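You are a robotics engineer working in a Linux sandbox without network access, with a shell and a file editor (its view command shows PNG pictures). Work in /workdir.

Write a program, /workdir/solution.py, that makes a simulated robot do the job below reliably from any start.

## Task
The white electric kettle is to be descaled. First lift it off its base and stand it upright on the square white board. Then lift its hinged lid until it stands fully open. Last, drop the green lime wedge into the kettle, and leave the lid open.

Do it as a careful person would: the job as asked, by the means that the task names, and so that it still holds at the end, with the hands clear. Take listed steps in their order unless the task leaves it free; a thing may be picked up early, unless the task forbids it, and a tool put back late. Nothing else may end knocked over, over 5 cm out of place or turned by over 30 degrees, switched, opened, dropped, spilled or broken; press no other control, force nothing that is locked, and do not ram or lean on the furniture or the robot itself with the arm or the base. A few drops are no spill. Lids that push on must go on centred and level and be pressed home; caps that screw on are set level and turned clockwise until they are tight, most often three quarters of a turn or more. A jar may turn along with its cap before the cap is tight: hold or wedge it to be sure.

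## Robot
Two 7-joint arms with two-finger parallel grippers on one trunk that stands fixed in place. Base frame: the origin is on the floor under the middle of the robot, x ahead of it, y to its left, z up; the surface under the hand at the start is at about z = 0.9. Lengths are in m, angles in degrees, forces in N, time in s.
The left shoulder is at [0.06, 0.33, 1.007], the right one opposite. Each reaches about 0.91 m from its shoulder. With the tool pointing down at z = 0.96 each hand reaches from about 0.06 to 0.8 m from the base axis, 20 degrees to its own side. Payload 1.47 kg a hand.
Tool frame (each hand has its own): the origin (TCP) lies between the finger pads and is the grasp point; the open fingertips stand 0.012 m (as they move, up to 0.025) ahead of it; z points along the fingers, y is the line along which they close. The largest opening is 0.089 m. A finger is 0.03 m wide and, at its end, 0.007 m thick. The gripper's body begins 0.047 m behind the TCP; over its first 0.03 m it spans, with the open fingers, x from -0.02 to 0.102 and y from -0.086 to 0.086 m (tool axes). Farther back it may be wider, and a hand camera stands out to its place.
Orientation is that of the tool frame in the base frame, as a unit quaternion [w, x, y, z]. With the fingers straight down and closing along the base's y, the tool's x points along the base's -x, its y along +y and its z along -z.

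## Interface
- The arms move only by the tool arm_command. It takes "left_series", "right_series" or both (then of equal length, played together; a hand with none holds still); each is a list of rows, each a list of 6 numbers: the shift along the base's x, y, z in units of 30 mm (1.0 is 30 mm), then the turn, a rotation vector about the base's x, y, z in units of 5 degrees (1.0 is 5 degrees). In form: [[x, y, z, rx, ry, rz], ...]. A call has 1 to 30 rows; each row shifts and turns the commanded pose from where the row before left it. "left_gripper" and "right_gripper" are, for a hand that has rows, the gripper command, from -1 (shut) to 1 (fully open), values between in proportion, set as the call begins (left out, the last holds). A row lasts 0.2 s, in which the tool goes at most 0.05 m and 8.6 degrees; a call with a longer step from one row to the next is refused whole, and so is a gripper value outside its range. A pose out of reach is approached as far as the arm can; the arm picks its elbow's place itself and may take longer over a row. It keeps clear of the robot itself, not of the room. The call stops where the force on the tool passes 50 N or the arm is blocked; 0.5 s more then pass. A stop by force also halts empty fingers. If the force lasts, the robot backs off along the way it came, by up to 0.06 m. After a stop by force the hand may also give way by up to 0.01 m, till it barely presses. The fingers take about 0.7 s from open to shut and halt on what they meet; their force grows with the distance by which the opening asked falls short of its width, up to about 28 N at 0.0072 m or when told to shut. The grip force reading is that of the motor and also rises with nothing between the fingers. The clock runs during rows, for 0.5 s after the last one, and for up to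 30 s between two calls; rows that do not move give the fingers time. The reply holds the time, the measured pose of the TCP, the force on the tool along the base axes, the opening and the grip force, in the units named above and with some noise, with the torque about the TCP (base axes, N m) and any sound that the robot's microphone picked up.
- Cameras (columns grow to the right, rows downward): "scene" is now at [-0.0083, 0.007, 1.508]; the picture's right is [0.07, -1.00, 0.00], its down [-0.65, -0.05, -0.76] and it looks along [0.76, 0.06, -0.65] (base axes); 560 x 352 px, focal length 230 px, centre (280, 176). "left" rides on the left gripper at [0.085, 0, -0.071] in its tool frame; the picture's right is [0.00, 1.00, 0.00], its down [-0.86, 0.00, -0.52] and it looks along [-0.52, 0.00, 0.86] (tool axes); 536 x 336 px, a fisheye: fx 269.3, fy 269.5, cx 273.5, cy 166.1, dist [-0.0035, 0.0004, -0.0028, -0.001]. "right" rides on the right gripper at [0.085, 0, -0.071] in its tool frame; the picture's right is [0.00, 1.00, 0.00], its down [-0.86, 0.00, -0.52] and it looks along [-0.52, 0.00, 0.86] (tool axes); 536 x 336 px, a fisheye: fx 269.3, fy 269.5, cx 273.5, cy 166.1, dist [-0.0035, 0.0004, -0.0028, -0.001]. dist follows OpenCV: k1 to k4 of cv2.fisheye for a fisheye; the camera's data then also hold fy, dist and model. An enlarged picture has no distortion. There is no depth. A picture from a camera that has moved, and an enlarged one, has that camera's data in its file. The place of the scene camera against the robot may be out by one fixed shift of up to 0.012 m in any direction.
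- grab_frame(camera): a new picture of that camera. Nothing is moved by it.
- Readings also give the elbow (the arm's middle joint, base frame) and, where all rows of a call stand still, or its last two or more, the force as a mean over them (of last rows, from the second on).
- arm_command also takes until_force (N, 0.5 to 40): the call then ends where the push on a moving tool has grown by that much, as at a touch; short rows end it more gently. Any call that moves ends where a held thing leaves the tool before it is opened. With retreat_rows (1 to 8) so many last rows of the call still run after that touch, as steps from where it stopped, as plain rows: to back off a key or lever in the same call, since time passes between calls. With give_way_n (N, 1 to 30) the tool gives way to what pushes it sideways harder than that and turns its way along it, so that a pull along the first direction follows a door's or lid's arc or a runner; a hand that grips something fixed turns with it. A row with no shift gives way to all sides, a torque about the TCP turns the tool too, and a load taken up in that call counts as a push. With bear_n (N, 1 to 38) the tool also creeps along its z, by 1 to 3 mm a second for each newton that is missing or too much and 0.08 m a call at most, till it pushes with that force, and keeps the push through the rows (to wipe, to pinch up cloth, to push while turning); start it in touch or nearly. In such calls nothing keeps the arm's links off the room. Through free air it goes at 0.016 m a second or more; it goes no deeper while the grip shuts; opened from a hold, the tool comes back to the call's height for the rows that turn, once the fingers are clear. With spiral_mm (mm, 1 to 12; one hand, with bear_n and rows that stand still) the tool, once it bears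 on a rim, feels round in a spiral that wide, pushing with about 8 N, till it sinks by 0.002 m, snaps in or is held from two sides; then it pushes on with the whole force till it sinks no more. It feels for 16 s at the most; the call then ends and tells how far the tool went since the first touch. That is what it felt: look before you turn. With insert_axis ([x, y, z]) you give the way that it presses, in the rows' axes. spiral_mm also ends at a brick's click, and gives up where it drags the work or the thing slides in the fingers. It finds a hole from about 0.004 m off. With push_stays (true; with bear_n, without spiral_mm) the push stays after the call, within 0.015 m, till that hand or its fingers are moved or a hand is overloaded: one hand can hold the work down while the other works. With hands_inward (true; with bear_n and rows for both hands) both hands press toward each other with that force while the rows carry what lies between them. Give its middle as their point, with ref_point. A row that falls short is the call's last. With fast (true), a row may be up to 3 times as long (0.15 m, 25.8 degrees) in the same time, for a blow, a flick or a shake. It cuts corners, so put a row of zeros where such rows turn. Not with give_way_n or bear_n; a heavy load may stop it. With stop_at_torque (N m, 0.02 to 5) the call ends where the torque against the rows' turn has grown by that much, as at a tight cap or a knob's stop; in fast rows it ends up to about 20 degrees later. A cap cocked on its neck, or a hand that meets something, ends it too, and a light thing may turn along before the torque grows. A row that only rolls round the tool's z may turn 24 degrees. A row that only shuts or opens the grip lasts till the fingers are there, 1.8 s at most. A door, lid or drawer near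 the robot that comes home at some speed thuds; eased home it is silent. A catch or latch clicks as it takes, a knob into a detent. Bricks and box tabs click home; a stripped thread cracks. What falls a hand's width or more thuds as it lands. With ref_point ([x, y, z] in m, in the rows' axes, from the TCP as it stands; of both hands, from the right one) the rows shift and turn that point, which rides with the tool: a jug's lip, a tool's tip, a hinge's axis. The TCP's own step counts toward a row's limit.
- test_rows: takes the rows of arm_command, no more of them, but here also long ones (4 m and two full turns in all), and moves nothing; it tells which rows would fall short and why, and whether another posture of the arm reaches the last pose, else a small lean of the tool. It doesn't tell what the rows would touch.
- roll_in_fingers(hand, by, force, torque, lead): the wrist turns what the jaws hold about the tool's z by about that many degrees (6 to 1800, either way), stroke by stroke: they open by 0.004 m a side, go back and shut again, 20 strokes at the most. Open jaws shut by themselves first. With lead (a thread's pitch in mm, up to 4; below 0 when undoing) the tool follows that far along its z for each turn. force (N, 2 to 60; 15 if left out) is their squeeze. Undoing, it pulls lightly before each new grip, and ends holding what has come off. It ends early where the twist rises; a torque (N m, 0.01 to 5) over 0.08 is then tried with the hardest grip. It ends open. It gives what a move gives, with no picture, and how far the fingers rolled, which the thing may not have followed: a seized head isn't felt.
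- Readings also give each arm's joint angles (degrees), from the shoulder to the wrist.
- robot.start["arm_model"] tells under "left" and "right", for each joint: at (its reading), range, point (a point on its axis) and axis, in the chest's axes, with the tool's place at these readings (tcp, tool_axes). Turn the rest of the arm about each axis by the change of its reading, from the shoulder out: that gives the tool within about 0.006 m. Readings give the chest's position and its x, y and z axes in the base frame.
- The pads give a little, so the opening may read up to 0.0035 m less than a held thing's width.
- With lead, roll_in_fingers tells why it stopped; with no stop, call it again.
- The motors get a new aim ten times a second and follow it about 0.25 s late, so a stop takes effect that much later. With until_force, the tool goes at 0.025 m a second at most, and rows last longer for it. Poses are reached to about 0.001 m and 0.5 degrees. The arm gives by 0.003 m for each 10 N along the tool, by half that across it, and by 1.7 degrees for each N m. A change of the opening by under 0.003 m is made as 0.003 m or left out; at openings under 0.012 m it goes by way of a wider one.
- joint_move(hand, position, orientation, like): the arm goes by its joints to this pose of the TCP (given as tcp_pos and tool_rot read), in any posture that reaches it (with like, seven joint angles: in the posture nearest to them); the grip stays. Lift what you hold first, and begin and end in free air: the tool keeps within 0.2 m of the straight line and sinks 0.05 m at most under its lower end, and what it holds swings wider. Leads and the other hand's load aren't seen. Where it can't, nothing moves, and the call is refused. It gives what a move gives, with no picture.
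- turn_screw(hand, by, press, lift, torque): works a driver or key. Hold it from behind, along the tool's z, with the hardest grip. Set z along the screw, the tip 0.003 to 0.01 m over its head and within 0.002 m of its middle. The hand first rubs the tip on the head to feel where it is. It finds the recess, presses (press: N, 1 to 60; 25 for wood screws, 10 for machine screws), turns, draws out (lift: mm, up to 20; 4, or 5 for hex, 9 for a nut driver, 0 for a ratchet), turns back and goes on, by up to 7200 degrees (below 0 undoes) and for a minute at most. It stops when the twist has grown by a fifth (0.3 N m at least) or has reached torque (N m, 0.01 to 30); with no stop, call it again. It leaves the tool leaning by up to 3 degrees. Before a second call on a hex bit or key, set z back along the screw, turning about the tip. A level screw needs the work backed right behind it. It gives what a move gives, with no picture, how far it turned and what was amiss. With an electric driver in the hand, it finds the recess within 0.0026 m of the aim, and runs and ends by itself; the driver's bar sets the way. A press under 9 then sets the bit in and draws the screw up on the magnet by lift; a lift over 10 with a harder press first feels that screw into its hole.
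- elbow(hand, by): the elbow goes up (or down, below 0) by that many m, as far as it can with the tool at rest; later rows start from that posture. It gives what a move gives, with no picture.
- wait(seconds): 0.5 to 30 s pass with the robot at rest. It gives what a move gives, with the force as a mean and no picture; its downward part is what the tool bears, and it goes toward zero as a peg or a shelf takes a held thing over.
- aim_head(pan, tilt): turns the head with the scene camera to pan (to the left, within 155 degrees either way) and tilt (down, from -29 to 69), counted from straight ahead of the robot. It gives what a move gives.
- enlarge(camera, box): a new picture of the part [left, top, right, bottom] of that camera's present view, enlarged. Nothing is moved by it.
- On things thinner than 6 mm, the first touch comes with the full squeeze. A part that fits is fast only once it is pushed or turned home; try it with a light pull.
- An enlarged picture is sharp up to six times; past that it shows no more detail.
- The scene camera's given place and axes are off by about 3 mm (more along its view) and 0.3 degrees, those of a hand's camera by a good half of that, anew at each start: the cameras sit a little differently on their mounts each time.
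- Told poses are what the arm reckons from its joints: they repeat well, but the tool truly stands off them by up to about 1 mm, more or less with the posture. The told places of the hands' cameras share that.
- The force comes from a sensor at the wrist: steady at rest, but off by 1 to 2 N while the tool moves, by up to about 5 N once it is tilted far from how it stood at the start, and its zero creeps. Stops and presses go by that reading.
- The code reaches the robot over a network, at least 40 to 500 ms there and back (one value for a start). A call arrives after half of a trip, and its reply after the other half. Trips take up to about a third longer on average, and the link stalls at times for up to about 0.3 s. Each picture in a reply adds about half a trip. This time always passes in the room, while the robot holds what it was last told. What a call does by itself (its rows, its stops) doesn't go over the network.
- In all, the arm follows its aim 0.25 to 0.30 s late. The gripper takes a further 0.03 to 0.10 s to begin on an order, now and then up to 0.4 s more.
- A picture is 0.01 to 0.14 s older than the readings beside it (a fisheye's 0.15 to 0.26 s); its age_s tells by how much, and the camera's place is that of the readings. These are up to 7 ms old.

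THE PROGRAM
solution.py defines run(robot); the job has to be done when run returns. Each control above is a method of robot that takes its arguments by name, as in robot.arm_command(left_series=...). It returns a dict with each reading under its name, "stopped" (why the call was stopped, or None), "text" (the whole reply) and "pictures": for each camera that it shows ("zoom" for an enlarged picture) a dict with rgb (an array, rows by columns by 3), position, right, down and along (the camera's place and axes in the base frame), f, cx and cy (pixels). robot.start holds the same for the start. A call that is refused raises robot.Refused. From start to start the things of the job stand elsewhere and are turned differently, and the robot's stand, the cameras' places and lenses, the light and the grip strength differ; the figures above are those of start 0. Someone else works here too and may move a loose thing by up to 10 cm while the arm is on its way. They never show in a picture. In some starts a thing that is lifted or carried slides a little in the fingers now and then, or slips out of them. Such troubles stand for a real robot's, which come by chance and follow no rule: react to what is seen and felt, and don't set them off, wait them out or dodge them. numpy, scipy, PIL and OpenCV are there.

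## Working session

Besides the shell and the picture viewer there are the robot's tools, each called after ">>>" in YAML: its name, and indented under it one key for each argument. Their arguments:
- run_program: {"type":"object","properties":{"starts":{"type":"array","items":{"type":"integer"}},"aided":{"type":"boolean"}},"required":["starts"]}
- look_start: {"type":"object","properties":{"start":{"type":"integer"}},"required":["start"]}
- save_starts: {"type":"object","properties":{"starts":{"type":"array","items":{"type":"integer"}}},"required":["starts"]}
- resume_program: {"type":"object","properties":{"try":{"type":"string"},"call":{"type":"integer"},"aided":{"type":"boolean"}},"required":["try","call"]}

Start 0 reads:
time_s: 0.0
left_tcp_pos: [0.3153, 0.0558, 1.3106]
left_tool_rot: [0.0, 0.0, 1.0, -0.001]
left_force: [0.0, 0.0, 0.0]
left_wrist_torque: [0.0, 0.0, 0.0]
left_width: 0.0888
left_finger_force: 0.1
left_joint angles: [38.4, 1.7, 9.1, 53.5, -0.3, 124.7, -132.7]
left_elbow: [0.1019, 0.2861, 1.2979]
right_tcp_pos: [0.2281, -0.5708, 1.34]
right_tool_rot: [-0.001, 0.001, 1.0, 0.0]
right_force: [0.0, 0.0, 0.0]
right_wrist_torque: [0.0, 0.0, 0.0]
right_width: 0.0888
right_finger_force: 0.1
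right_joint angles: [-39.2, -8.6, -12.0, 57.6, -2.4, 130.9, 127.4]
right_elbow: [0.0579, -0.343, 1.3041]
chest position: [-0.0, 0.0001, 1.0071]
chest axes: [[1.0, -0.0002, 0.0], [0.0002, 1.0, 0.0], [0.0, 0.0, 1.0]]
head pan, tilt: [4.3, 40.4]
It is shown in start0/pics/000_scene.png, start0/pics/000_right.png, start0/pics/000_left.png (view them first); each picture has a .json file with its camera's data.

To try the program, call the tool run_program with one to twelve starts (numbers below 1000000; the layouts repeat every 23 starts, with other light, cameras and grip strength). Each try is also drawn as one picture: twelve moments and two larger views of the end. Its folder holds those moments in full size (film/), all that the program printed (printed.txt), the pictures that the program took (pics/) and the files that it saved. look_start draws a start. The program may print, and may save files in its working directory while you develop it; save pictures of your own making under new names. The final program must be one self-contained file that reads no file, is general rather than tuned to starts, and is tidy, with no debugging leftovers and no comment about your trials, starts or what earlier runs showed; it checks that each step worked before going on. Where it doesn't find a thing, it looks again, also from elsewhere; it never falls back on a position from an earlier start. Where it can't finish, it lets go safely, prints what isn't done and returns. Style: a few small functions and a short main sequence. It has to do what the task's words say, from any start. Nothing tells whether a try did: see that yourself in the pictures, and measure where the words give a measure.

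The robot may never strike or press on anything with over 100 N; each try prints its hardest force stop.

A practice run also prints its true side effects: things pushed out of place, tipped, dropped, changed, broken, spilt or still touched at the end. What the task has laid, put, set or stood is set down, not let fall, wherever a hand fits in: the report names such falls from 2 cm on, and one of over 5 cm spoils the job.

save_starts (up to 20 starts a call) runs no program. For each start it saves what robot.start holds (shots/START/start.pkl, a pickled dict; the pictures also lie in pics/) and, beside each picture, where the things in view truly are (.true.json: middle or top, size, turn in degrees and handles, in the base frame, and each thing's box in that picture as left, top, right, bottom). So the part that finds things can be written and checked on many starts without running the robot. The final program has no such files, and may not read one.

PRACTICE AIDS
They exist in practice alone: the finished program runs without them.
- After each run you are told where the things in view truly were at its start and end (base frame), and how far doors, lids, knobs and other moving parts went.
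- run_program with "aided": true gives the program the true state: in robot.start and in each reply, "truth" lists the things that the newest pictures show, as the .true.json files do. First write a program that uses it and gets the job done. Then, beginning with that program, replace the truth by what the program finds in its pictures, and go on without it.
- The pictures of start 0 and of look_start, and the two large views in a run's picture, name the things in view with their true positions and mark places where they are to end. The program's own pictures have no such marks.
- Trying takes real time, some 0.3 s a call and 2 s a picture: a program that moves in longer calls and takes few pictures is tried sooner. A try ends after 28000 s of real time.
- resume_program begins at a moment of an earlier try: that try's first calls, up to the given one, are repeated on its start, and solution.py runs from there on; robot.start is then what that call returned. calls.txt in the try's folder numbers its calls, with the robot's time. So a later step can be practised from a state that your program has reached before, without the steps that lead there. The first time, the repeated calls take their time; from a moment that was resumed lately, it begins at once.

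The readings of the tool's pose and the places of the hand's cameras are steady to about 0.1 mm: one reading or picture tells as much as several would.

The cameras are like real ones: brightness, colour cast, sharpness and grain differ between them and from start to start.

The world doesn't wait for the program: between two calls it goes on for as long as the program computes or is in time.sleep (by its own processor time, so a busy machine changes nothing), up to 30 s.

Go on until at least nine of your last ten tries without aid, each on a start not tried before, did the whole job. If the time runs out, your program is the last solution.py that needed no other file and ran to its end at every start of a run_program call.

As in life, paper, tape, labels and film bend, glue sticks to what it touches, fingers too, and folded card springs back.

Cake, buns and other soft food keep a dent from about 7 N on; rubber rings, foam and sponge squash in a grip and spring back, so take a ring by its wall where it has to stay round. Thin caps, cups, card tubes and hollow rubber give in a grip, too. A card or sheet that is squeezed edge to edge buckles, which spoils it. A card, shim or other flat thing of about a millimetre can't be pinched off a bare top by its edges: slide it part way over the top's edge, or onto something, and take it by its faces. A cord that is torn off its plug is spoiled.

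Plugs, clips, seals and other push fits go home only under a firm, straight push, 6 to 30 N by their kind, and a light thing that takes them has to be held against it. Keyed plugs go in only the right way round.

```bash
cd /workdir; ls -laR . | head -50; cat start0/pics/*.json; nproc; python3 -c "import cv2, scipy, numpy; print(cv2.__version__, scipy.__version__, numpy.__version__)"; pip list 2>/dev/null
```

```text
.:
total 16
drwxr-xr-x  4 agent agent 4096 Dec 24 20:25 .
drwxr-xr-x 22 root  root  4096 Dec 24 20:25 ..
drwxr-xr-x  2 agent agent 4096 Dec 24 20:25 pics
drwxr-xr-x  3 agent agent 4096 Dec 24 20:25 start0

./pics:
total 8
drwxr-xr-x 2 agent agent 4096 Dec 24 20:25 .
drwxr-xr-x 4 agent agent 4096 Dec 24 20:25 ..

./start0:
total 12
drwxr-xr-x 3 agent agent 4096 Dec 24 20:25 .
drwxr-xr-x 4 agent agent 4096 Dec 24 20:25 ..
drwxr-xr-x 2 agent agent 4096 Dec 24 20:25 pics

./start0/pics:
total 736
drwxr-xr-x 2 agent agent   4096 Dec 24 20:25 .
drwxr-xr-x 3 agent agent   4096 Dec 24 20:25 ..
-rw-r--r-- 1 agent agent    267 Jan  1  1970 000_left.json
-rw-r--r-- 1 agent agent 215409 Jan  1  1970 000_left.png
-rw-r--r-- 1 agent agent    273 Jan  1  1970 000_right.json
-rw-r--r-- 1 agent agent 243714 Jan  1  1970 000_right.png
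-rw-r--r-- 1 agent agent    196 Jan  1  1970 000_scene.json
-rw-r--r-- 1 agent agent 269730 Jan  1  1970 000_scene.png
{"position": [0.2308, 0.0551, 1.382], "right": [0.0015, 1.0, -0.0017], "down": [0.856, -0.0004, 0.517], "along": [0.517, -0.0022, -0.856], "f": 269.3, "cx": 273.5, "cy": 166.1, "fy": 269.5, "dist": [-0.0035, 0.0004, -0.0028, -0.001], "model": "fisheye", "age_s": 0.2}{"position": [0.143, -0.5706, 1.4107], "right": [0.0037, 1.0, 0.0005], "down": [0.8571, -0.0035, 0.5152], "along": [0.5152, -0.0014, -0.8571], "f": 269.3, "cx": 273.5, "cy": 166.1, "fy": 269.5, "dist": [-0.0035, 0.0004, -0.0028, -0.001], "model": "fisheye", "age_s": 0.189}{"position": [-0.0083, 0.007, 1.508], "right": [0.074, -0.9973, 0.0], "down": [-0.6459, -0.0479, -0.7619], "along": [0.7598, 0.0564, -0.6477], "f": 229.8, "cx": 280.0, "cy": 176.0, "age_s": 0.041}2
4.12.0 1.16.1 2.3.5
```

View /workdir/start0/pics/000_scene.png

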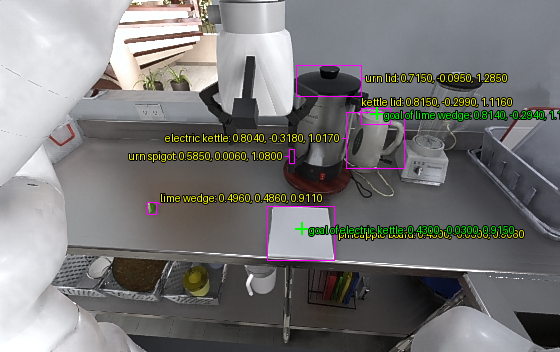

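View /workdir/start0/pics/000_left.png

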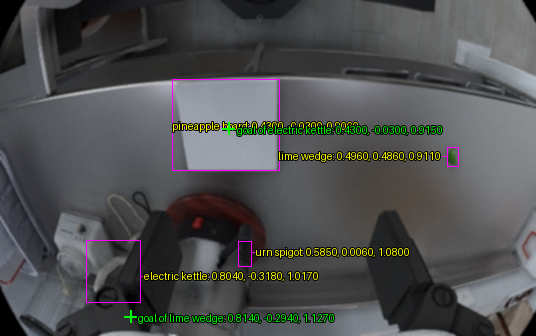

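View /workdir/start0/pics/000_right.png

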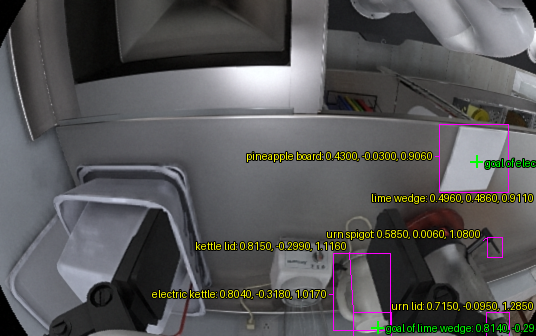

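>>> save_starts:
  starts: [0,1,2,3,4,5,6,7,8,9,10,11,12,13,14,15,16,17,18,19]

```text
shots/0: start.pkl, pics/000_scene.true.json, pics/000_right.true.json, pics/000_left.true.json
shots/1: start.pkl, pics/000_scene.true.json, pics/000_right.true.json, pics/000_left.true.json
shots/2: start.pkl, pics/000_scene.true.json, pics/000_right.true.json, pics/000_left.true.json
shots/3: start.pkl, pics/000_scene.true.json, pics/000_right.true.json, pics/000_left.true.json
shots/4: start.pkl, pics/000_scene.true.json, pics/000_right.true.json, pics/000_left.true.json
shots/5: start.pkl, pics/000_scene.true.json, pics/000_right.true.json, pics/000_left.true.json
shots/6: start.pkl, pics/000_scene.true.json, pics/000_right.true.json, pics/000_left.true.json
shots/7: start.pkl, pics/000_scene.true.json, pics/000_right.true.json, pics/000_left.true.json
shots/8: start.pkl, pics/000_scene.true.json, pics/000_right.true.json, pics/000_left.true.json
shots/9: start.pkl, pics/000_scene.true.json, pics/000_right.true.json, pics/000_left.true.json
shots/10: start.pkl, pics/000_scene.true.json, pics/000_right.true.json, pics/000_left.true.json
shots/11: start.pkl, pics/000_scene.true.json, pics/000_right.true.json, pics/000_left.true.json
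shots/12: start.pkl, pics/000_scene.true.json, pics/000_right.true.json, pics/000_left.true.json
shots/13: start.pkl, pics/000_scene.true.json, pics/000_right.true.json, pics/000_left.true.json
shots/14: start.pkl, pics/000_scene.true.json, pics/000_right.true.json, pics/000_left.true.json
shots/15: start.pkl, pics/000_scene.true.json, pics/000_right.true.json, pics/000_left.true.json
shots/16: start.pkl, pics/000_scene.true.json, pics/000_right.true.json, pics/000_left.true.json
shots/17: start.pkl, pics/000_scene.true.json, pics/000_right.true.json, pics/000_left.true.json
shots/18: start.pkl, pics/000_scene.true.json, pics/000_right.true.json, pics/000_left.true.json
shots/19: start.pkl, pics/000_scene.true.json, pics/000_right.true.json, pics/000_left.true.json
```

>>> save_starts:
  starts: [20,21,22,23,24,25,26,27,28,29,30,31,32,33,34,35,36,37,38,39]

```text
shots/20: start.pkl, pics/000_scene.true.json, pics/000_right.true.json, pics/000_left.true.json
shots/21: start.pkl, pics/000_scene.true.json, pics/000_right.true.json, pics/000_left.true.json
shots/22: start.pkl, pics/000_scene.true.json, pics/000_right.true.json, pics/000_left.true.json
shots/23: start.pkl, pics/000_scene.true.json, pics/000_right.true.json, pics/000_left.true.json
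shots/24: start.pkl, pics/000_scene.true.json, pics/000_right.true.json, pics/000_left.true.json
shots/25: start.pkl, pics/000_scene.true.json, pics/000_right.true.json, pics/000_left.true.json
shots/26: start.pkl, pics/000_scene.true.json, pics/000_right.true.json, pics/000_left.true.json
shots/27: start.pkl, pics/000_scene.true.json, pics/000_right.true.json, pics/000_left.true.json
shots/28: start.pkl, pics/000_scene.true.json, pics/000_right.true.json, pics/000_left.true.json
shots/29: start.pkl, pics/000_scene.true.json, pics/000_right.true.json, pics/000_left.true.json
shots/30: start.pkl, pics/000_scene.true.json, pics/000_right.true.json, pics/000_left.true.json
shots/31: start.pkl, pics/000_scene.true.json, pics/000_right.true.json, pics/000_left.true.json
shots/32: start.pkl, pics/000_scene.true.json, pics/000_right.true.json, pics/000_left.true.json
shots/33: start.pkl, pics/000_scene.true.json, pics/000_right.true.json, pics/000_left.true.json
shots/34: start.pkl, pics/000_scene.true.json, pics/000_right.true.json, pics/000_left.true.json
shots/35: start.pkl, pics/000_scene.true.json, pics/000_right.true.json, pics/000_left.true.json
shots/36: start.pkl, pics/000_scene.true.json, pics/000_right.true.json, pics/000_left.true.json
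shots/37: start.pkl, pics/000_scene.true.json, pics/000_right.true.json, pics/000_left.true.json
shots/38: start.pkl, pics/000_scene.true.json, pics/000_right.true.json, pics/000_left.true.json
shots/39: start.pkl, pics/000_scene.true.json, pics/000_right.true.json, pics/000_left.true.json
```

```bash
cd /workdir; ls shots/0 shots/0/pics; cat shots/0/pics/000_scene.true.json; echo; python3 -c "
import pickle, pprint
d=pickle.load(open('shots/0/start.pkl','rb'))
for k,v in d.items():
    if k=='pictures':
        for c,p in v.items(): print(c,{a:(b if a!='rgb' else b.shape) for a,b in p.items()})
    else: print(k, v)
"
```

```text
shots/0:
pics
start.pkl

shots/0/pics:
000_left.json
000_left.png
000_left.true.json
000_right.json
000_right.png
000_right.true.json
000_scene.json
000_scene.png
000_scene.true.json
{"time_s": 0.0, "things": [{"name": "electric kettle", "centre": [0.804, -0.318, 1.017], "size": [0.197, 0.134, 0.198], "yaw": -117.0, "tilt": 2, "foot_top_z": [0.913, 1.12], "box": [346, 112, 404, 168]}, {"name": "pineapple board", "centre": [0.43, -0.03, 0.906], "size": [0.19, 0.19, 0.012], "yaw": -90.0, "tilt": 0, "foot_top_z": [0.9, 0.912], "box": [267, 206, 334, 260]}, {"name": "kettle lid", "centre": [0.815, -0.299, 1.116], "handles": [[0.829, -0.274, 1.129]], "moves": "turns", "axis": [0.89, -0.46, -0.02], "pivot": [0.793, -0.342, 1.117], "now": -0.0, "shut_open": [0.0, 85.0], "box": [361, 108, 390, 124]}, {"name": "lime wedge", "centre": [0.496, 0.486, 0.911], "size": [0.052, 0.025, 0.022], "yaw": -144.0, "tilt": 0, "foot_top_z": [0.9, 0.922], "box": [147, 202, 156, 214]}, {"name": "urn spigot", "centre": [0.585, 0.006, 1.08], "handles": [[0.585, 0.006, 1.093]], "moves": "turns", "axis": [-0.62, -0.79, 0.0], "pivot": [0.585, 0.006, 1.057], "now": 0.0, "shut_open":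 [0.0, 60.0], "box": [289, 149, 294, 163]}, {"name": "urn lid", "centre": [0.715, -0.095, 1.285], "size": [0.196, 0.196, 0.044], "yaw": -128.0, "tilt": 0, "foot_top_z": [1.263, 1.307], "box": [296, 65, 361, 96]}]}
stopped None
text time_s: 0.0
left_tcp_pos: [0.3153, 0.0558, 1.3106]
left_tool_rot: [0.0, 0.0, 1.0, -0.001]
left_force: [0.0, 0.0, 0.0]
left_wrist_torque: [0.0, 0.0, 0.0]
left_width: 0.0888
left_finger_force: 0.1
left_joint angles: [38.4, 1.7, 9.1, 53.5, -0.3, 124.7, -132.7]
left_elbow: [0.1019, 0.2861, 1.2979]
right_tcp_pos: [0.2281, -0.5708, 1.34]
right_tool_rot: [-0.001, 0.001, 1.0, 0.0]
right_force: [0.0, 0.0, 0.0]
right_wrist_torque: [0.0, 0.0, 0.0]
right_width: 0.0888
right_finger_force: 0.1
right_joint angles: [-39.2, -8.6, -12.0, 57.6, -2.4, 130.9, 127.4]
right_elbow: [0.0579, -0.343, 1.3041]
chest position: [-0.0, 0.0001, 1.0071]
chest axes: [[1.0, -0.0002, 0.0], [0.0002, 1.0, 0.0], [0.0, 0.0, 1.0]]
head pan, tilt: [4.3, 40.4]
time_s 0.0
left_tcp_pos [0.3153, 0.0558, 1.3106]
left_tool_rot [0.0, 0.0, 1.0, -0.001]
left_force [0.0, 0.0, 0.0]
left_wrist_torque [0.0, 0.0, 0.0]
left_width 0.0888
left_finger_force 0.1
left_joint angles [38.4, 1.7, 9.1, 53.5, -0.3, 124.7, -132.7]
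left_elbow [0.1019, 0.2861, 1.2979]
right_tcp_pos [0.2281, -0.5708, 1.34]
right_tool_rot [-0.001, 0.001, 1.0, 0.0]
right_force [0.0, 0.0, 0.0]
right_wrist_torque [0.0, 0.0, 0.0]
right_width 0.0888
right_finger_force 0.1
right_joint angles [-39.2, -8.6, -12.0, 57.6, -2.4, 130.9, 127.4]
right_elbow [0.0579, -0.343, 1.3041]
chest position [-0.0, 0.0001, 1.0071]
chest axes [[1.0, -0.0002, 0.0], [0.0002, 1.0, 0.0], [0.0, 0.0, 1.0]]
head pan, tilt [4.3, 40.4]
scene {'position': array([-0.0083,  0.007 ,  1.508 ]), 'right': array([ 0.074 , -0.9973,  0.    ]), 'down': array([-0.6459, -0.0479, -0.7619]), 'along': array([ 0.7598,  0.0564, -0.6477]), 'f': 229.8, 'cx': 280.0, 'cy': 176.0, 'age_s': 0.041, 'rgb': (352, 560, 3)}
right {'position': array([ 0.143 , -0.5706,  1.4107]), 'right': array([3.7e-03, 1.0e+00, 5.0e-04]), 'down': array([ 0.8571, -0.0035,  0.5152]), 'along': array([ 0.5152, -0.0014, -0.8571]), 'f': 269.3, 'cx': 273.5, 'cy': 166.1, 'fy': 269.5, 'dist': array([-0.0035,  0.0004, -0.0028, -0.001 ]), 'model': 'fisheye', 'age_s': 0.189, 'rgb': (336, 536, 3)}
left {'position': array([0.2308, 0.0551, 1.382 ]), 'right': array([ 0.0015,  1.    , -0.0017]), 'down': array([ 8.56e-01, -4.00e-04,  5.17e-01]), 'along': array([ 0.517 , -0.0022, -0.856 ]), 'f': 269.3, 'cx': 273.5, 'cy': 166.1, 'fy': 269.5, 'dist': array([-0.0035,  0.0004, -0.0028, -0.001 ]), 'model': 'fisheye', 'age_s': 0.2, 'rgb': (336, 536, 3)}
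arm_model {'left': {'at': [38.4, 1.71, 9.06, 53.55, -0.3, 124.67, -132.67], 'range': [[-175.0, 175.0], [-116.0, 118.0], [-175.0, 175.0], [-3.0, 181.0], [-175.0, 175.0], [-95.0, 178.0], [-175.0, 175.0]], 'point': [[0.06, 0.33, 0.0], [0.06, 0.33, 0.0], [0.0669, 0.3246, 0.2929], [0.1023, 0.2859, 0.2913], [0.2636, 0.112, 0.5503], [0.2636, 0.112, 0.5503], [0.3152, 0.056, 0.4534]], 'axis': [[0.0, 0.0, -1.0], [0.6212, 0.7837, 0.0], [-0.0234, 0.0186, -0.9996], [0.7368, 0.6761, -0.0047], [-0.5574, 0.6035, -0.5702], [0.7348, 0.6783, -0.0005], [-0.0008, 0.0015, 1.0]], 'slides': [False, False, False, False, False, False, False], 'tcp': [0.3153, 0.0557, 0.3036], 'tool_axes': [[-1.0, -0.0008, -0.0008], [-0.0008, 1.0, -0.0015], [0.0008, -0.0015, -1.0]]}, 'right': {'at': [-39.22, -8.61, -11.99, 57.57, -2.41, 130.91, 127.43], 'range': [[-175.0, 175.0], [-116.0, 118.0], [-175.0, 175.0], [-3.0, 181.0], [-175.0, 175.0], [-95.0, 178.0], [-175.0, 175.0]], 'point': [[0.06, -0.33, 0.0], [0.06, -0.33, 0.0], [0.026, -0.3023, 0.2897], [0.0585, -0.3428, 0.2974], [0.1825, -0.5104, 0.5799], [0.1825, -0.5104, 0.5799], [0.2285, -0.5708, 0.4828]], 'axis': [[0.0, 0.0, 1.0], [0.6323, 0.7747, 0.0], [-0.116, 0.0946, 0.9887], [0.7776, 0.628, 0.0311], [0.4594, -0.6012, 0.6539], [0.795, 0.6067, -0.0007], [-0.0013, 0.0006, -1.0]], 'slides': [False, False, False, False, False, False, False], 'tcp': [0.2283, -0.5707, 0.333], 'tool_axes': [[-1.0, 0.0014, 0.0013], [0.0014, 1.0, 0.0006], [-0.0013, 0.0006, -1.0]]}}
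```

```bash
cd /workdir; mkdir -p dev; cat > dev/tab.py <<'E'
import json,pickle,sys,glob
for s in range(40):
    T={}
    for c in ['scene','left','right']:
        for t in json.load(open(f'shots/{s}/pics/000_{c}.true.json'))['things']: T.setdefault(t['name'],t)
    d=pickle.load(open(f'shots/{s}/start.pkl','rb'))
    k=T.get('electric kettle',{});b=T.get('pineapple board',{});l=T.get('lime wedge',{});u=T.get('urn lid',{})
    print(s,'K',k.get('centre'),k.get('size'),k.get('yaw'),k.get('tilt'),'B',b.get('centre'),b.get('size'),b.get('yaw'),'L',l.get('centre'),l.get('size'),l.get('yaw'),'U',u.get('centre'), [n for n in T if n not in('electric kettle','pineapple board','lime wedge','urn lid','kettle lid','urn spigot')])
    print('      ',d['left_tcp_pos'],d['right_tcp_pos'],d['chest position'],d['head pan, tilt'], d['pictures']['scene']['f'], T.get('kettle lid'))
E
python3 dev/tab.py
cat > dev/mont.py <<'E'
import sys,cv2,numpy as np
def mont(files,cols,out,scale=1):
    ims=[cv2.imread(f) if isinstance(f,str) else f for f in files]
    h=max(i.shape[0] for i in ims);w=max(i.shape[1] for i in ims)
    rows=(len(ims)+cols-1)//cols
    M=np.zeros((rows*h,cols*w,3),np.uint8)
    for k,i in enumerate(ims): M[k//cols*h:k//cols*h+i.shape[0],k%cols*w:k%cols*w+i.shape[1]]=i
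    if scale!=1: M=cv2.resize(M,None,fx=scale,fy=scale,interpolation=cv2.INTER_CUBIC if scale>1 else cv2.INTER_AREA)
    cv2.imwrite(out,M)
if __name__=='__main__':
    mont(sys.argv[4:],int(sys.argv[1]),sys.argv[3],float(sys.argv[2]))
E
python3 dev/mont.py 3 1 dev/m1.png $(for i in $(seq 0 11); do echo shots/$i/pics/000_scene.png; done)
python3 dev/mont.py 3 1 dev/m2.png $(for i in $(seq 12 23); do echo shots/$i/pics/000_scene.png; done)
```

```text
0 K [0.804, -0.318, 1.017] [0.197, 0.134, 0.198] -117.0 2 B [0.43, -0.03, 0.906] [0.19, 0.19, 0.012] -90.0 L [0.496, 0.486, 0.911] [0.052, 0.025, 0.022] -144.0 U [0.715, -0.095, 1.285] []
       [0.3153, 0.0558, 1.3106] [0.2281, -0.5708, 1.34] [-0.0, 0.0001, 1.0071] [4.3, 40.4] 229.8 {'name': 'kettle lid', 'centre': [0.815, -0.299, 1.116], 'handles': [[0.829, -0.274, 1.129]], 'moves': 'turns', 'axis': [0.89, -0.46, -0.02], 'pivot': [0.793, -0.342, 1.117], 'now': -0.0, 'shut_open': [0.0, 85.0], 'box': [361, 108, 390, 124]}
1 K [0.804, -0.318, 1.017] [0.197, 0.134, 0.198] -117.0 2 B [0.43, -0.03, 0.906] [0.19, 0.19, 0.012] -90.0 L [0.493, 0.392, 0.911] [0.052, 0.025, 0.022] 176.0 U [0.715, -0.095, 1.285] []
       [0.3136, 0.0694, 1.3095] [0.2551, -0.1932, 1.3343] [0.0001, 0.0001, 1.0068] [-4.4, 39.4] 255.7 {'name': 'kettle lid', 'centre': [0.815, -0.299, 1.116], 'handles': [[0.829, -0.274, 1.129]], 'moves': 'turns', 'axis': [0.89, -0.46, -0.02], 'pivot': [0.793, -0.342, 1.117], 'now': -0.0, 'shut_open': [0.0, 85.0], 'box': [330, 102, 361, 118]}
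2 K [0.804, -0.318, 1.017] [0.197, 0.134, 0.198] -117.0 2 B [0.43, -0.03, 0.906] [0.19, 0.19, 0.012] -90.0 L [0.497, 0.494, 0.911] [0.052, 0.025, 0.022] 158.0 U [0.715, -0.095, 1.285] []
       [0.3136, 0.0629, 1.3101] [0.2291, -0.5703, 1.3101] [0.0001, 0.0001, 1.0069] [-1.3, 47.5] 217.2 {'name': 'kettle lid', 'centre': [0.815, -0.299, 1.116], 'handles': [[0.829, -0.274, 1.129]], 'moves': 'turns', 'axis': [0.89, -0.46, -0.02], 'pivot': [0.793, -0.342, 1.117], 'now': -0.0, 'shut_open': [0.0, 85.0], 'box': [338, 76, 366, 91]}
3 K [0.854, -0.318, 1.017] [0.197, 0.134, 0.198] -117.0 2 B [0.48, -0.03, 0.906] [0.19, 0.19, 0.012] -90.0 L [0.535, 0.481, 0.911] [0.052, 0.025, 0.022] -10.0 U None []
       [0.3188, 0.0347, 1.3098] [0.2536, -0.196, 1.3098] [0.0, -0.0, 1.0069] [9.5, 35.1] 265.6 {'name': 'kettle lid', 'centre': [0.865, -0.299, 1.116], 'handles': [[0.879, -0.274, 1.129]], 'moves': 'turns', 'axis': [0.89, -0.46, -0.02], 'pivot': [0.843, -0.342, 1.117], 'now': -0.0, 'shut_open': [0.0, 85.0], 'box': [401, 126, 435, 144]}
4 K [0.804, -0.318, 1.017] [0.197, 0.134, 0.198] -117.0 2 B [0.43, -0.03, 0.906] [0.19, 0.19, 0.012] -90.0 L [0.487, 0.333, 0.911] [0.052, 0.025, 0.022] -146.0 U [0.715, -0.095, 1.285] []
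       [0.3147, 0.0613, 1.31] [0.2477, -0.2031, 1.3095] [-0.0001, -0.0, 1.0071] [9.0, 38.5] 280.1 {'name': 'kettle lid', 'centre': [0.815, -0.299, 1.116], 'handles': [[0.829, -0.274, 1.129]], 'moves': 'turns', 'axis': [0.89, -0.46, -0.02], 'pivot': [0.793, -0.342, 1.117], 'now': -0.0, 'shut_open': [0.0, 85.0], 'box': [404, 110, 441, 130]}
5 K [0.804, -0.318, 1.017] [0.197, 0.134, 0.198] -117.0 2 B [0.43, -0.03, 0.906] [0.19, 0.19, 0.012] -90.0 L [0.403, 0.369, 0.911] [0.052, 0.025, 0.022] -158.0 U [0.715, -0.095, 1.285] []
       [0.3099, 0.0817, 1.3107] [0.2421, -0.2094, 1.3098] [-0.0, -0.0001, 1.0069] [-0.1, 38.9] 234.0 {'name': 'kettle lid', 'centre': [0.815, -0.299, 1.116], 'handles': [[0.829, -0.274, 1.129]], 'moves': 'turns', 'axis': [0.89, -0.46, -0.02], 'pivot': [0.793, -0.342, 1.117], 'now': -0.0, 'shut_open': [0.0, 85.0], 'box': [341, 112, 370, 128]}
6 K [0.804, -0.318, 1.017] [0.197, 0.134, 0.198] -117.0 2 B [0.406, -0.032, 0.906] [0.19, 0.19, 0.012] 1.0 L [0.473, 0.197, 0.911] [0.052, 0.025, 0.022] 87.0 U [0.715, -0.095, 1.285] []
       [0.3154, 0.0547, 1.3099] [0.2144, -0.58, 1.3101] [-0.0001, -0.0001, 1.007] [-12.7, 42.9] 241.9 {'name': 'kettle lid', 'centre': [0.815, -0.299, 1.116], 'handles': [[0.829, -0.274, 1.129]], 'moves': 'turns', 'axis': [0.89, -0.46, -0.02], 'pivot': [0.793, -0.342, 1.117], 'now': -0.0, 'shut_open': [0.0, 85.0], 'box': [290, 87, 319, 101]}
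7 K [0.804, -0.318, 1.017] [0.197, 0.134, 0.198] -117.0 2 B [0.43, -0.03, 0.906] [0.19, 0.19, 0.012] -90.0 L [0.688, 0.155, 0.911] [0.052, 0.025, 0.022] 26.0 U [0.715, -0.095, 1.285] []
       [0.3166, 0.0494, 1.3094] [0.2154, -0.5792, 1.3095] [-0.0, -0.0, 1.0072] [-16.3, 43.6] 223.2 {'name': 'kettle lid', 'centre': [0.815, -0.299, 1.116], 'handles': [[0.829, -0.274, 1.129]], 'moves': 'turns', 'axis': [0.89, -0.46, -0.02], 'pivot': [0.793, -0.342, 1.117], 'now': -0.0, 'shut_open': [0.0, 85.0], 'box': [276, 90, 302, 103]}
8 K [0.854, -0.318, 1.017] [0.197, 0.134, 0.198] -117.0 2 B [0.48, -0.03, 0.906] [0.19, 0.19, 0.012] -90.0 L [0.527, 0.187, 0.911] [0.052, 0.025, 0.022] -123.0 U None []
       [0.3189, 0.0278, 1.31] [0.2186, -0.5774, 1.3097] [0.0001, 0.0001, 1.007] [5.9, 36.6] 225.2 {'name': 'kettle lid', 'centre': [0.865, -0.299, 1.116], 'handles': [[0.879, -0.274, 1.129]], 'moves': 'turns', 'axis': [0.89, -0.46, -0.02], 'pivot': [0.843, -0.342, 1.117], 'now': -0.0, 'shut_open': [0.0, 85.0], 'box': [366, 126, 394, 140]}
9 K [0.804, -0.318, 1.017] [0.197, 0.134, 0.198] -117.0 2 B [0.405, -0.114, 0.906] [0.19, 0.19, 0.012] 5.0 L [0.369, 0.45, 0.911] [0.052, 0.025, 0.022] -62.0 U [0.715, -0.095, 1.285] []
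       [0.3132, 0.0682, 1.3095] [0.2213, -0.5759, 1.3099] [0.0, -0.0002, 1.0069] [13.9, 42.0] 224.2 {'name': 'kettle lid', 'centre': [0.815, -0.299, 1.116], 'handles': [[0.829, -0.274, 1.129]], 'moves': 'turns', 'axis': [0.89, -0.46, -0.02], 'pivot': [0.793, -0.342, 1.117], 'now': -0.0, 'shut_open': [0.0, 85.0], 'box': [409, 111, 442, 129]}
10 K [0.804, -0.368, 1.017] [0.197, 0.134, 0.198] -117.0 2 B [0.43, -0.08, 0.906] [0.19, 0.19, 0.012] -90.0 L [0.686, 0.272, 0.911] [0.052, 0.025, 0.022] 142.0 U None []
       [0.3141, 0.0604, 1.3102] [0.2798, -0.2743, 1.3101] [-0.0001, 0.0, 1.0071] [3.7, 36.7] 216.1 {'name': 'kettle lid', 'centre': [0.815, -0.349, 1.116], 'handles': [[0.829, -0.324, 1.129]], 'moves': 'turns', 'axis': [0.89, -0.46, -0.02], 'pivot': [0.793, -0.392, 1.117], 'now': -0.0, 'shut_open': [0.0, 85.0], 'box': [364, 129, 392, 144]}
11 K [0.804, -0.318, 1.017] [0.197, 0.134, 0.198] -117.0 2 B [0.43, -0.03, 0.906] [0.19, 0.19, 0.012] -90.0 L [0.49, 0.423, 0.911] [0.052, 0.025, 0.022] 123.0 U [0.715, -0.095, 1.285] []
       [0.3132, 0.0688, 1.3101] [0.2452, -0.2054, 1.3103] [0.0002, -0.0001, 1.007] [0.4, 35.7] 247.8 {'name': 'kettle lid', 'centre': [0.816, -0.299, 1.116], 'handles': [[0.829, -0.274, 1.129]], 'moves': 'turns', 'axis': [0.89, -0.46, -0.02], 'pivot': [0.793, -0.342, 1.117], 'now': -0.0, 'shut_open': [0.0, 85.0], 'box': [350, 127, 381, 143]}
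12 K [0.804, -0.318, 1.017] [0.197, 0.134, 0.198] -117.0 2 B [0.43, -0.03, 0.906] [0.19, 0.19, 0.012] -90.0 L [0.387, 0.171, 0.911] [0.052, 0.025, 0.022] -93.0 U [0.715, -0.095, 1.285] []
       [0.3188, 0.032, 1.3106] [0.2292, -0.2236, 1.3095] [-0.0, -0.0002, 1.0072] [2.4, 46.4] 209.7 {'name': 'kettle lid', 'centre': [0.815, -0.299, 1.116], 'handles': [[0.829, -0.274, 1.129]], 'moves': 'turns', 'axis': [0.89, -0.46, -0.02], 'pivot': [0.793, -0.342, 1.117], 'now': -0.0, 'shut_open': [0.0, 85.0], 'box': [349, 86, 376, 101]}
13 K [0.804, -0.318, 1.017] [0.197, 0.134, 0.198] -117.0 2 B [0.43, -0.03, 0.906] [0.19, 0.19, 0.012] -90.0 L [0.527, 0.188, 0.911] [0.052, 0.025, 0.022] -83.0 U [0.715, -0.095, 1.285] []
       [0.3183, 0.0313, 1.3101] [0.215, -0.5793, 1.3096] [0.0, 0.0001, 1.0068] [-7.2, 36.9] 275.9 {'name': 'kettle lid', 'centre': [0.815, -0.299, 1.116], 'handles': [[0.829, -0.274, 1.129]], 'moves': 'turns', 'axis': [0.89, -0.46, -0.02], 'pivot': [0.793, -0.342, 1.117], 'now': -0.0, 'shut_open': [0.0, 85.0], 'box': [318, 108, 349, 124]}
14 K [0.804, -0.318, 1.017] [0.197, 0.134, 0.198] -117.0 2 B [0.43, -0.03, 0.906] [0.19, 0.19, 0.012] -90.0 L [0.515, 0.165, 0.911] [0.052, 0.025, 0.022] -41.0 U [0.715, -0.095, 1.285] []
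       [0.3152, 0.0564, 1.3098] [0.2321, -0.2216, 1.3491] [0.0001, -0.0, 1.007] [1.4, 44.4] 230.7 {'name': 'kettle lid', 'centre': [0.816, -0.299, 1.116], 'handles': [[0.829, -0.274, 1.129]], 'moves': 'turns', 'axis': [0.89, -0.46, -0.02], 'pivot': [0.793, -0.342, 1.117], 'now': -0.0, 'shut_open': [0.0, 85.0], 'box': [353, 91, 382, 107]}
15 K [0.804, -0.318, 1.017] [0.197, 0.134, 0.198] -117.0 2 B [0.43, -0.03, 0.906] [0.19, 0.19, 0.012] -90.0 L [0.539, 0.362, 0.911] [0.052, 0.025, 0.022] 28.0 U [0.715, -0.095, 1.285] []
       [0.3197, 0.0248, 1.3099] [0.2228, -0.5746, 1.3098] [-0.0001, -0.0, 1.007] [-8.1, 43.7] 220.1 {'name': 'kettle lid', 'centre': [0.815, -0.299, 1.116], 'handles': [[0.829, -0.274, 1.129]], 'moves': 'turns', 'axis': [0.89, -0.46, -0.02], 'pivot': [0.793, -0.342, 1.117], 'now': -0.0, 'shut_open': [0.0, 85.0], 'box': [310, 91, 336, 105]}
16 K [0.804, -0.368, 1.017] [0.197, 0.134, 0.198] -117.0 2 B [0.43, -0.08, 0.906] [0.19, 0.19, 0.012] -90.0 L [0.675, 0.14, 0.911] [0.052, 0.025, 0.022] 4.0 U [0.715, -0.145, 1.285] []
       [0.3169, 0.0469, 1.3097] [0.2486, -0.2025, 1.3094] [0.0001, -0.0002, 1.007] [0.1, 36.5] 253.4 {'name': 'kettle lid', 'centre': [0.816, -0.349, 1.116], 'handles': [[0.829, -0.324, 1.129]], 'moves': 'turns', 'axis': [0.89, -0.46, -0.02], 'pivot': [0.793, -0.392, 1.117], 'now': -0.0, 'shut_open': [0.0, 85.0], 'box': [363, 121, 393, 137]}
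17 K [0.804, -0.318, 1.017] [0.197, 0.134, 0.198] -117.0 2 B [0.43, -0.03, 0.906] [0.19, 0.19, 0.012] -90.0 L [0.716, 0.297, 0.911] [0.052, 0.025, 0.022] 138.0 U [0.715, -0.095, 1.285] []
       [0.3194, 0.026, 1.3093] [0.2221, -0.575, 1.3098] [0.0001, 0.0001, 1.007] [7.3, 44.7] 277.4 {'name': 'kettle lid', 'centre': [0.815, -0.299, 1.116], 'handles': [[0.829, -0.274, 1.129]], 'moves': 'turns', 'axis': [0.89, -0.46, -0.02], 'pivot': [0.793, -0.342, 1.117], 'now': -0.0, 'shut_open': [0.0, 85.0], 'box': [400, 72, 437, 93]}
18 K [0.804, -0.318, 1.017] [0.197, 0.134, 0.198] -117.0 2 B [0.43, -0.03, 0.906] [0.19, 0.19, 0.012] -90.0 L [0.463, 0.464, 0.911] [0.052, 0.025, 0.022] 65.0 U [0.715, -0.095, 1.285] []
       [0.3182, 0.0374, 1.3105] [0.2595, -0.1881, 1.3398] [-0.0, -0.0, 1.0069] [11.9, 40.8] 272.3 {'name': 'kettle lid', 'centre': [0.815, -0.299, 1.116], 'handles': [[0.829, -0.274, 1.129]], 'moves': 'turns', 'axis': [0.89, -0.46, -0.02], 'pivot': [0.793, -0.342, 1.117], 'now': -0.0, 'shut_open': [0.0, 85.0], 'box': [424, 103, 462, 124]}
19 K [0.804, -0.418, 1.017] [0.197, 0.134, 0.198] -117.0 2 B [0.43, -0.13, 0.906] [0.19, 0.19, 0.012] -90.0 L [0.382, 0.11, 0.911] [0.052, 0.025, 0.022] -162.0 U None []
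       [0.3269, 0.3295, 1.31] [0.2381, -0.2141, 1.3101] [-0.0002, 0.0001, 1.007] [-2.2, 44.3] 231.4 {'name': 'kettle lid', 'centre': [0.815, -0.399, 1.116], 'handles': [[0.829, -0.374, 1.129]], 'moves': 'turns', 'axis': [0.89, -0.46, -0.02], 'pivot': [0.793, -0.442, 1.117], 'now': -0.0, 'shut_open': [0.0, 85.0], 'box': [362, 87, 386, 101]}
20 K [0.804, -0.318, 1.017] [0.197, 0.134, 0.198] -117.0 2 B [0.43, -0.03, 0.906] [0.19, 0.19, 0.012] -90.0 L [0.731, 0.299, 0.911] [0.052, 0.025, 0.022] -65.0 U [0.715, -0.095, 1.285] []
       [0.3169, 0.0481, 1.31] [0.2215, -0.5746, 1.3106] [-0.0, -0.0001, 1.0071] [7.1, 49.0] 232.5 {'name': 'kettle lid', 'centre': [0.815, -0.299, 1.116], 'handles': [[0.829, -0.274, 1.129]], 'moves': 'turns', 'axis': [0.89, -0.46, -0.02], 'pivot': [0.793, -0.342, 1.117], 'now': -0.0, 'shut_open': [0.0, 85.0], 'box': [386, 64, 418, 83]}
21 K [0.804, -0.318, 1.017] [0.197, 0.134, 0.198] -117.0 2 B [0.414, -0.103, 0.906] [0.19, 0.19, 0.012] 0.0 L [0.544, 0.136, 0.911] [0.052, 0.025, 0.022] 12.0 U [0.715, -0.095, 1.285] []
       [0.3203, 0.0088, 1.3096] [0.232, -0.2224, 1.3102] [-0.0001, 0.0001, 1.007] [-5.4, 45.8] 228.5 {'name': 'kettle lid', 'centre': [0.815, -0.299, 1.116], 'handles': [[0.829, -0.274, 1.129]], 'moves': 'turns', 'axis': [0.89, -0.46, -0.02], 'pivot': [0.793, -0.342, 1.117], 'now': -0.0, 'shut_open': [0.0, 85.0], 'box': [325, 78, 353, 93]}
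22 K [0.854, -0.318, 1.017] [0.197, 0.134, 0.198] -117.0 2 B [0.458, -0.006, 0.906] [0.19, 0.19, 0.012] 176.0 L [0.537, 0.284, 0.911] [0.052, 0.025, 0.022] 116.0 U None []
       [0.3143, 0.0646, 1.3091] [0.2618, -0.1836, 1.3097] [0.0001, 0.0001, 1.0068] [-10.5, 42.6] 216.3 {'name': 'kettle lid', 'centre': [0.865, -0.299, 1.116], 'handles': [[0.879, -0.274, 1.129]], 'moves': 'turns', 'axis': [0.89, -0.46, -0.02], 'pivot': [0.843, -0.342, 1.117], 'now': -0.0, 'shut_open': [0.0, 85.0], 'box': [296, 91, 321, 103]}
23 K [0.804, -0.318, 1.017] [0.197, 0.134, 0.198] -117.0 2 B [0.43, -0.03, 0.906] [0.19, 0.19, 0.012] -90.0 L [0.496, 0.486, 0.911] [0.052, 0.025, 0.022] -144.0 U [0.715, -0.095, 1.285] []
       [0.3107, 0.0791, 1.3098] [0.2462, -0.2041, 1.3094] [-0.0, -0.0, 1.0069] [-2.7, 42.3] 223.6 {'name': 'kettle lid', 'centre': [0.816, -0.299, 1.116], 'handles': [[0.829, -0.274, 1.129]], 'moves': 'turns', 'axis': [0.89, -0.46, -0.02], 'pivot': [0.793, -0.342, 1.117], 'now': -0.0, 'shut_open': [0.0, 85.0], 'box': [331, 99, 358, 113]}
24 K [0.804, -0.318, 1.017] [0.197, 0.134, 0.198] -117.0 2 B [0.43, -0.03, 0.906] [0.19, 0.19, 0.012] -90.0 L [0.493, 0.392, 0.911] [0.052, 0.025, 0.022] 176.0 U [0.715, -0.095, 1.285] []
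       [0.3148, 0.0597, 1.3103] [0.252, -0.1979, 1.3102] [-0.0001, -0.0002, 1.0069] [9.5, 47.2] 210.2 {'name': 'kettle lid', 'centre': [0.815, -0.299, 1.116], 'handles': [[0.829, -0.274, 1.129]], 'moves': 'turns', 'axis': [0.89, -0.46, -0.02], 'pivot': [0.793, -0.342, 1.117], 'now': -0.0, 'shut_open': [0.0, 85.0], 'box': [386, 89, 416, 106]}
25 K [0.804, -0.318, 1.017] [0.197, 0.134, 0.198] -117.0 2 B [0.43, -0.03, 0.906] [0.19, 0.19, 0.012] -90.0 L [0.497, 0.494, 0.911] [0.052, 0.025, 0.022] 158.0 U [0.715, -0.095, 1.285] []
       [0.3079, 0.087, 1.3099] [0.2501, -0.2008, 1.3096] [0.0001, -0.0, 1.0069] [13.7, 39.5] 250.4 {'name': 'kettle lid', 'centre': [0.815, -0.299, 1.116], 'handles': [[0.829, -0.274, 1.129]], 'moves': 'turns', 'axis': [0.89, -0.46, -0.02], 'pivot': [0.793, -0.342, 1.117], 'now': -0.0, 'shut_open': [0.0, 85.0], 'box': [422, 116, 459, 136]}
26 K [0.854, -0.318, 1.017] [0.197, 0.134, 0.198] -117.0 2 B [0.48, -0.03, 0.906] [0.19, 0.19, 0.012] -90.0 L [0.535, 0.481, 0.911] [0.052, 0.025, 0.022] -10.0 U None []
       [0.3081, 0.0875, 1.3102] [0.2315, -0.5692, 1.3357] [-0.0001, 0.0, 1.0071] [8.6, 37.1] 235.3 {'name': 'kettle lid', 'centre': [0.865, -0.299, 1.116], 'handles': [[0.879, -0.274, 1.129]], 'moves': 'turns', 'axis': [0.89, -0.46, -0.02], 'pivot': [0.843, -0.342, 1.117], 'now': -0.0, 'shut_open': [0.0, 85.0], 'box': [382, 122, 412, 138]}
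27 K [0.804, -0.318, 1.017] [0.197, 0.134, 0.198] -117.0 2 B [0.43, -0.03, 0.906] [0.19, 0.19, 0.012] -90.0 L [0.487, 0.333, 0.911] [0.052, 0.025, 0.022] -146.0 U [0.715, -0.095, 1.285] []
       [0.3134, 0.0682, 1.3093] [0.2491, -0.2014, 1.3089] [-0.0003, 0.0001, 1.007] [7.4, 41.3] 220.8 {'name': 'kettle lid', 'centre': [0.815, -0.299, 1.116], 'handles': [[0.829, -0.274, 1.129]], 'moves': 'turns', 'axis': [0.89, -0.46, -0.02], 'pivot': [0.793, -0.342, 1.117], 'now': -0.0, 'shut_open': [0.0, 85.0], 'box': [373, 111, 402, 127]}
28 K [0.804, -0.318, 1.017] [0.197, 0.134, 0.198] -117.0 2 B [0.43, -0.03, 0.906] [0.19, 0.19, 0.012] -90.0 L [0.403, 0.369, 0.911] [0.052, 0.025, 0.022] -158.0 U [0.715, -0.095, 1.285] []
       [0.3126, 0.0699, 1.3097] [0.2225, -0.5749, 1.3098] [-0.0001, 0.0001, 1.0069] [10.6, 48.5] 243.6 {'name': 'kettle lid', 'centre': [0.815, -0.299, 1.116], 'handles': [[0.829, -0.274, 1.129]], 'moves': 'turns', 'axis': [0.89, -0.46, -0.02], 'pivot': [0.793, -0.342, 1.117], 'now': -0.0, 'shut_open': [0.0, 85.0], 'box': [405, 68, 440, 87]}
29 K [0.804, -0.318, 1.017] [0.197, 0.134, 0.198] -117.0 2 B [0.406, -0.032, 0.906] [0.19, 0.19, 0.012] 1.0 L [0.473, 0.197, 0.911] [0.052, 0.025, 0.022] 87.0 U [0.715, -0.095, 1.285] []
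       [0.3128, 0.0696, 1.3099] [0.2467, -0.2047, 1.3095] [-0.0001, 0.0001, 1.007] [5.7, 43.8] 274.5 {'name': 'kettle lid', 'centre': [0.815, -0.299, 1.116], 'handles': [[0.829, -0.274, 1.129]], 'moves': 'turns', 'axis': [0.89, -0.46, -0.02], 'pivot': [0.793, -0.342, 1.117], 'now': -0.0, 'shut_open': [0.0, 85.0], 'box': [389, 78, 426, 98]}
30 K [0.804, -0.318, 1.017] [0.197, 0.134, 0.198] -117.0 2 B [0.43, -0.03, 0.906] [0.19, 0.19, 0.012] -90.0 L [0.688, 0.155, 0.911] [0.052, 0.025, 0.022] 26.0 U [0.715, -0.095, 1.285] []
       [0.3156, 0.0546, 1.3095] [0.2151, -0.5791, 1.3104] [0.0001, -0.0001, 1.0069] [3.5, 36.7] 231.0 {'name': 'kettle lid', 'centre': [0.815, -0.299, 1.116], 'handles': [[0.829, -0.274, 1.129]], 'moves': 'turns', 'axis': [0.89, -0.46, -0.02], 'pivot': [0.793, -0.342, 1.117], 'now': -0.0, 'shut_open': [0.0, 85.0], 'box': [360, 126, 389, 142]}
31 K [0.854, -0.318, 1.017] [0.197, 0.134, 0.198] -117.0 2 B [0.48, -0.03, 0.906] [0.19, 0.19, 0.012] -90.0 L [0.527, 0.187, 0.911] [0.052, 0.025, 0.022] -123.0 U None []
       [0.3156, 0.0549, 1.3102] [0.245, -0.2061, 1.3468] [-0.0, -0.0002, 1.0071] [-3.3, 45.5] 215.5 {'name': 'kettle lid', 'centre': [0.865, -0.299, 1.116], 'handles': [[0.879, -0.274, 1.129]], 'moves': 'turns', 'axis': [0.89, -0.46, -0.02], 'pivot': [0.843, -0.342, 1.117], 'now': -0.0, 'shut_open': [0.0, 85.0], 'box': [327, 82, 353, 96]}
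32 K [0.804, -0.318, 1.017] [0.197, 0.134, 0.198] -117.0 2 B [0.405, -0.114, 0.906] [0.19, 0.19, 0.012] 5.0 L [0.369, 0.45, 0.911] [0.052, 0.025, 0.022] -62.0 U [0.715, -0.095, 1.285] []
       [0.3182, 0.0382, 1.3101] [0.2627, -0.1836, 1.3409] [0.0001, 0.0001, 1.0069] [7.4, 41.4] 245.1 {'name': 'kettle lid', 'centre': [0.815, -0.299, 1.116], 'handles': [[0.829, -0.274, 1.129]], 'moves': 'turns', 'axis': [0.89, -0.46, -0.02], 'pivot': [0.793, -0.342, 1.117], 'now': -0.0, 'shut_open': [0.0, 85.0], 'box': [388, 102, 421, 120]}
33 K [0.804, -0.368, 1.017] [0.197, 0.134, 0.198] -117.0 2 B [0.43, -0.08, 0.906] [0.19, 0.19, 0.012] -90.0 L [0.686, 0.272, 0.911] [0.052, 0.025, 0.022] 142.0 U [0.715, -0.145, 1.285] []
       [0.3169, 0.0491, 1.3097] [0.2476, -0.2029, 1.3101] [-0.0, 0.0001, 1.0071] [-4.9, 35.8] 218.8 {'name': 'kettle lid', 'centre': [0.815, -0.349, 1.116], 'handles': [[0.829, -0.324, 1.129]], 'moves': 'turns', 'axis': [0.89, -0.46, -0.02], 'pivot': [0.793, -0.392, 1.117], 'now': -0.0, 'shut_open': [0.0, 85.0], 'box': [329, 131, 352, 144]}
34 K [0.804, -0.318, 1.017] [0.197, 0.134, 0.198] -117.0 2 B [0.43, -0.03, 0.906] [0.19, 0.19, 0.012] -90.0 L [0.49, 0.423, 0.911] [0.052, 0.025, 0.022] 123.0 U [0.715, -0.095, 1.285] []
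       [0.3154, 0.0586, 1.3102] [0.2258, -0.5722, 1.3095] [0.0001, -0.0001, 1.0069] [-2.6, 43.4] 233.7 {'name': 'kettle lid', 'centre': [0.816, -0.299, 1.116], 'handles': [[0.829, -0.274, 1.129]], 'moves': 'turns', 'axis': [0.89, -0.46, -0.02], 'pivot': [0.793, -0.342, 1.117], 'now': -0.0, 'shut_open': [0.0, 85.0], 'box': [334, 90, 362, 105]}
35 K [0.804, -0.318, 1.017] [0.197, 0.134, 0.198] -117.0 2 B [0.43, -0.03, 0.906] [0.19, 0.19, 0.012] -90.0 L [0.387, 0.171, 0.911] [0.052, 0.025, 0.022] -93.0 U [0.715, -0.095, 1.285] []
       [0.3148, 0.0586, 1.3101] [0.252, -0.1981, 1.3399] [0.0, 0.0, 1.007] [-4.3, 36.5] 263.4 {'name': 'kettle lid', 'centre': [0.815, -0.299, 1.116], 'handles': [[0.829, -0.274, 1.129]], 'moves': 'turns', 'axis': [0.89, -0.46, -0.02], 'pivot': [0.793, -0.342, 1.117], 'now': -0.0, 'shut_open': [0.0, 85.0], 'box': [329, 116, 360, 133]}
36 K [0.804, -0.318, 1.017] [0.197, 0.134, 0.198] -117.0 2 B [0.43, -0.03, 0.906] [0.19, 0.19, 0.012] -90.0 L [0.527, 0.188, 0.911] [0.052, 0.025, 0.022] -83.0 U [0.715, -0.095, 1.285] []
       [0.3182, 0.0366, 1.3097] [0.2551, -0.1937, 1.3098] [0.0, 0.0, 1.0071] [-7.3, 45.9] 217.4 {'name': 'kettle lid', 'centre': [0.816, -0.299, 1.116], 'handles': [[0.829, -0.274, 1.129]], 'moves': 'turns', 'axis': [0.89, -0.46, -0.02], 'pivot': [0.793, -0.342, 1.117], 'now': -0.0, 'shut_open': [0.0, 85.0], 'box': [313, 82, 335, 96]}
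37 K [0.804, -0.318, 1.017] [0.197, 0.134, 0.198] -117.0 2 B [0.43, -0.03, 0.906] [0.19, 0.19, 0.012] -90.0 L [0.515, 0.165, 0.911] [0.052, 0.025, 0.022] -41.0 U [0.715, -0.095, 1.285] []
       [0.3199, 0.0161, 1.3099] [0.2378, -0.2143, 1.3097] [0.0, -0.0, 1.0068] [0.8, 46.6] 230.4 {'name': 'kettle lid', 'centre': [0.816, -0.299, 1.116], 'handles': [[0.829, -0.274, 1.129]], 'moves': 'turns', 'axis': [0.89, -0.46, -0.02], 'pivot': [0.793, -0.342, 1.117], 'now': -0.0, 'shut_open': [0.0, 85.0], 'box': [351, 76, 381, 93]}
38 K [0.804, -0.318, 1.017] [0.197, 0.134, 0.198] -117.0 2 B [0.43, -0.03, 0.906] [0.19, 0.19, 0.012] -90.0 L [0.539, 0.362, 0.911] [0.052, 0.025, 0.022] 28.0 U [0.715, -0.095, 1.285] []
       [0.3139, 0.065, 1.3101] [0.2232, -0.5747, 1.3096] [0.0001, 0.0, 1.0071] [4.4, 42.3] 253.0 {'name': 'kettle lid', 'centre': [0.816, -0.299, 1.116], 'handles': [[0.829, -0.274, 1.129]], 'moves': 'turns', 'axis': [0.89, -0.46, -0.02], 'pivot': [0.793, -0.342, 1.117], 'now': -0.0, 'shut_open': [0.0, 85.0], 'box': [371, 92, 404, 109]}
39 K [0.804, -0.368, 1.017] [0.197, 0.134, 0.198] -117.0 2 B [0.43, -0.08, 0.906] [0.19, 0.19, 0.012] -90.0 L [0.675, 0.14, 0.911] [0.052, 0.025, 0.022] 4.0 U [0.715, -0.145, 1.285] []
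       [0.3151, 0.0573, 1.31] [0.2775, -0.2757, 1.3102] [-0.0, -0.0, 1.007] [-1.9, 41.8] 250.0 {'name': 'kettle lid', 'centre': [0.815, -0.349, 1.116], 'handles': [[0.829, -0.324, 1.129]], 'moves': 'turns', 'axis': [0.89, -0.46, -0.02], 'pivot': [0.793, -0.392, 1.117], 'now': -0.0, 'shut_open': [0.0, 85.0], 'box': [357, 91, 387, 108]}
```

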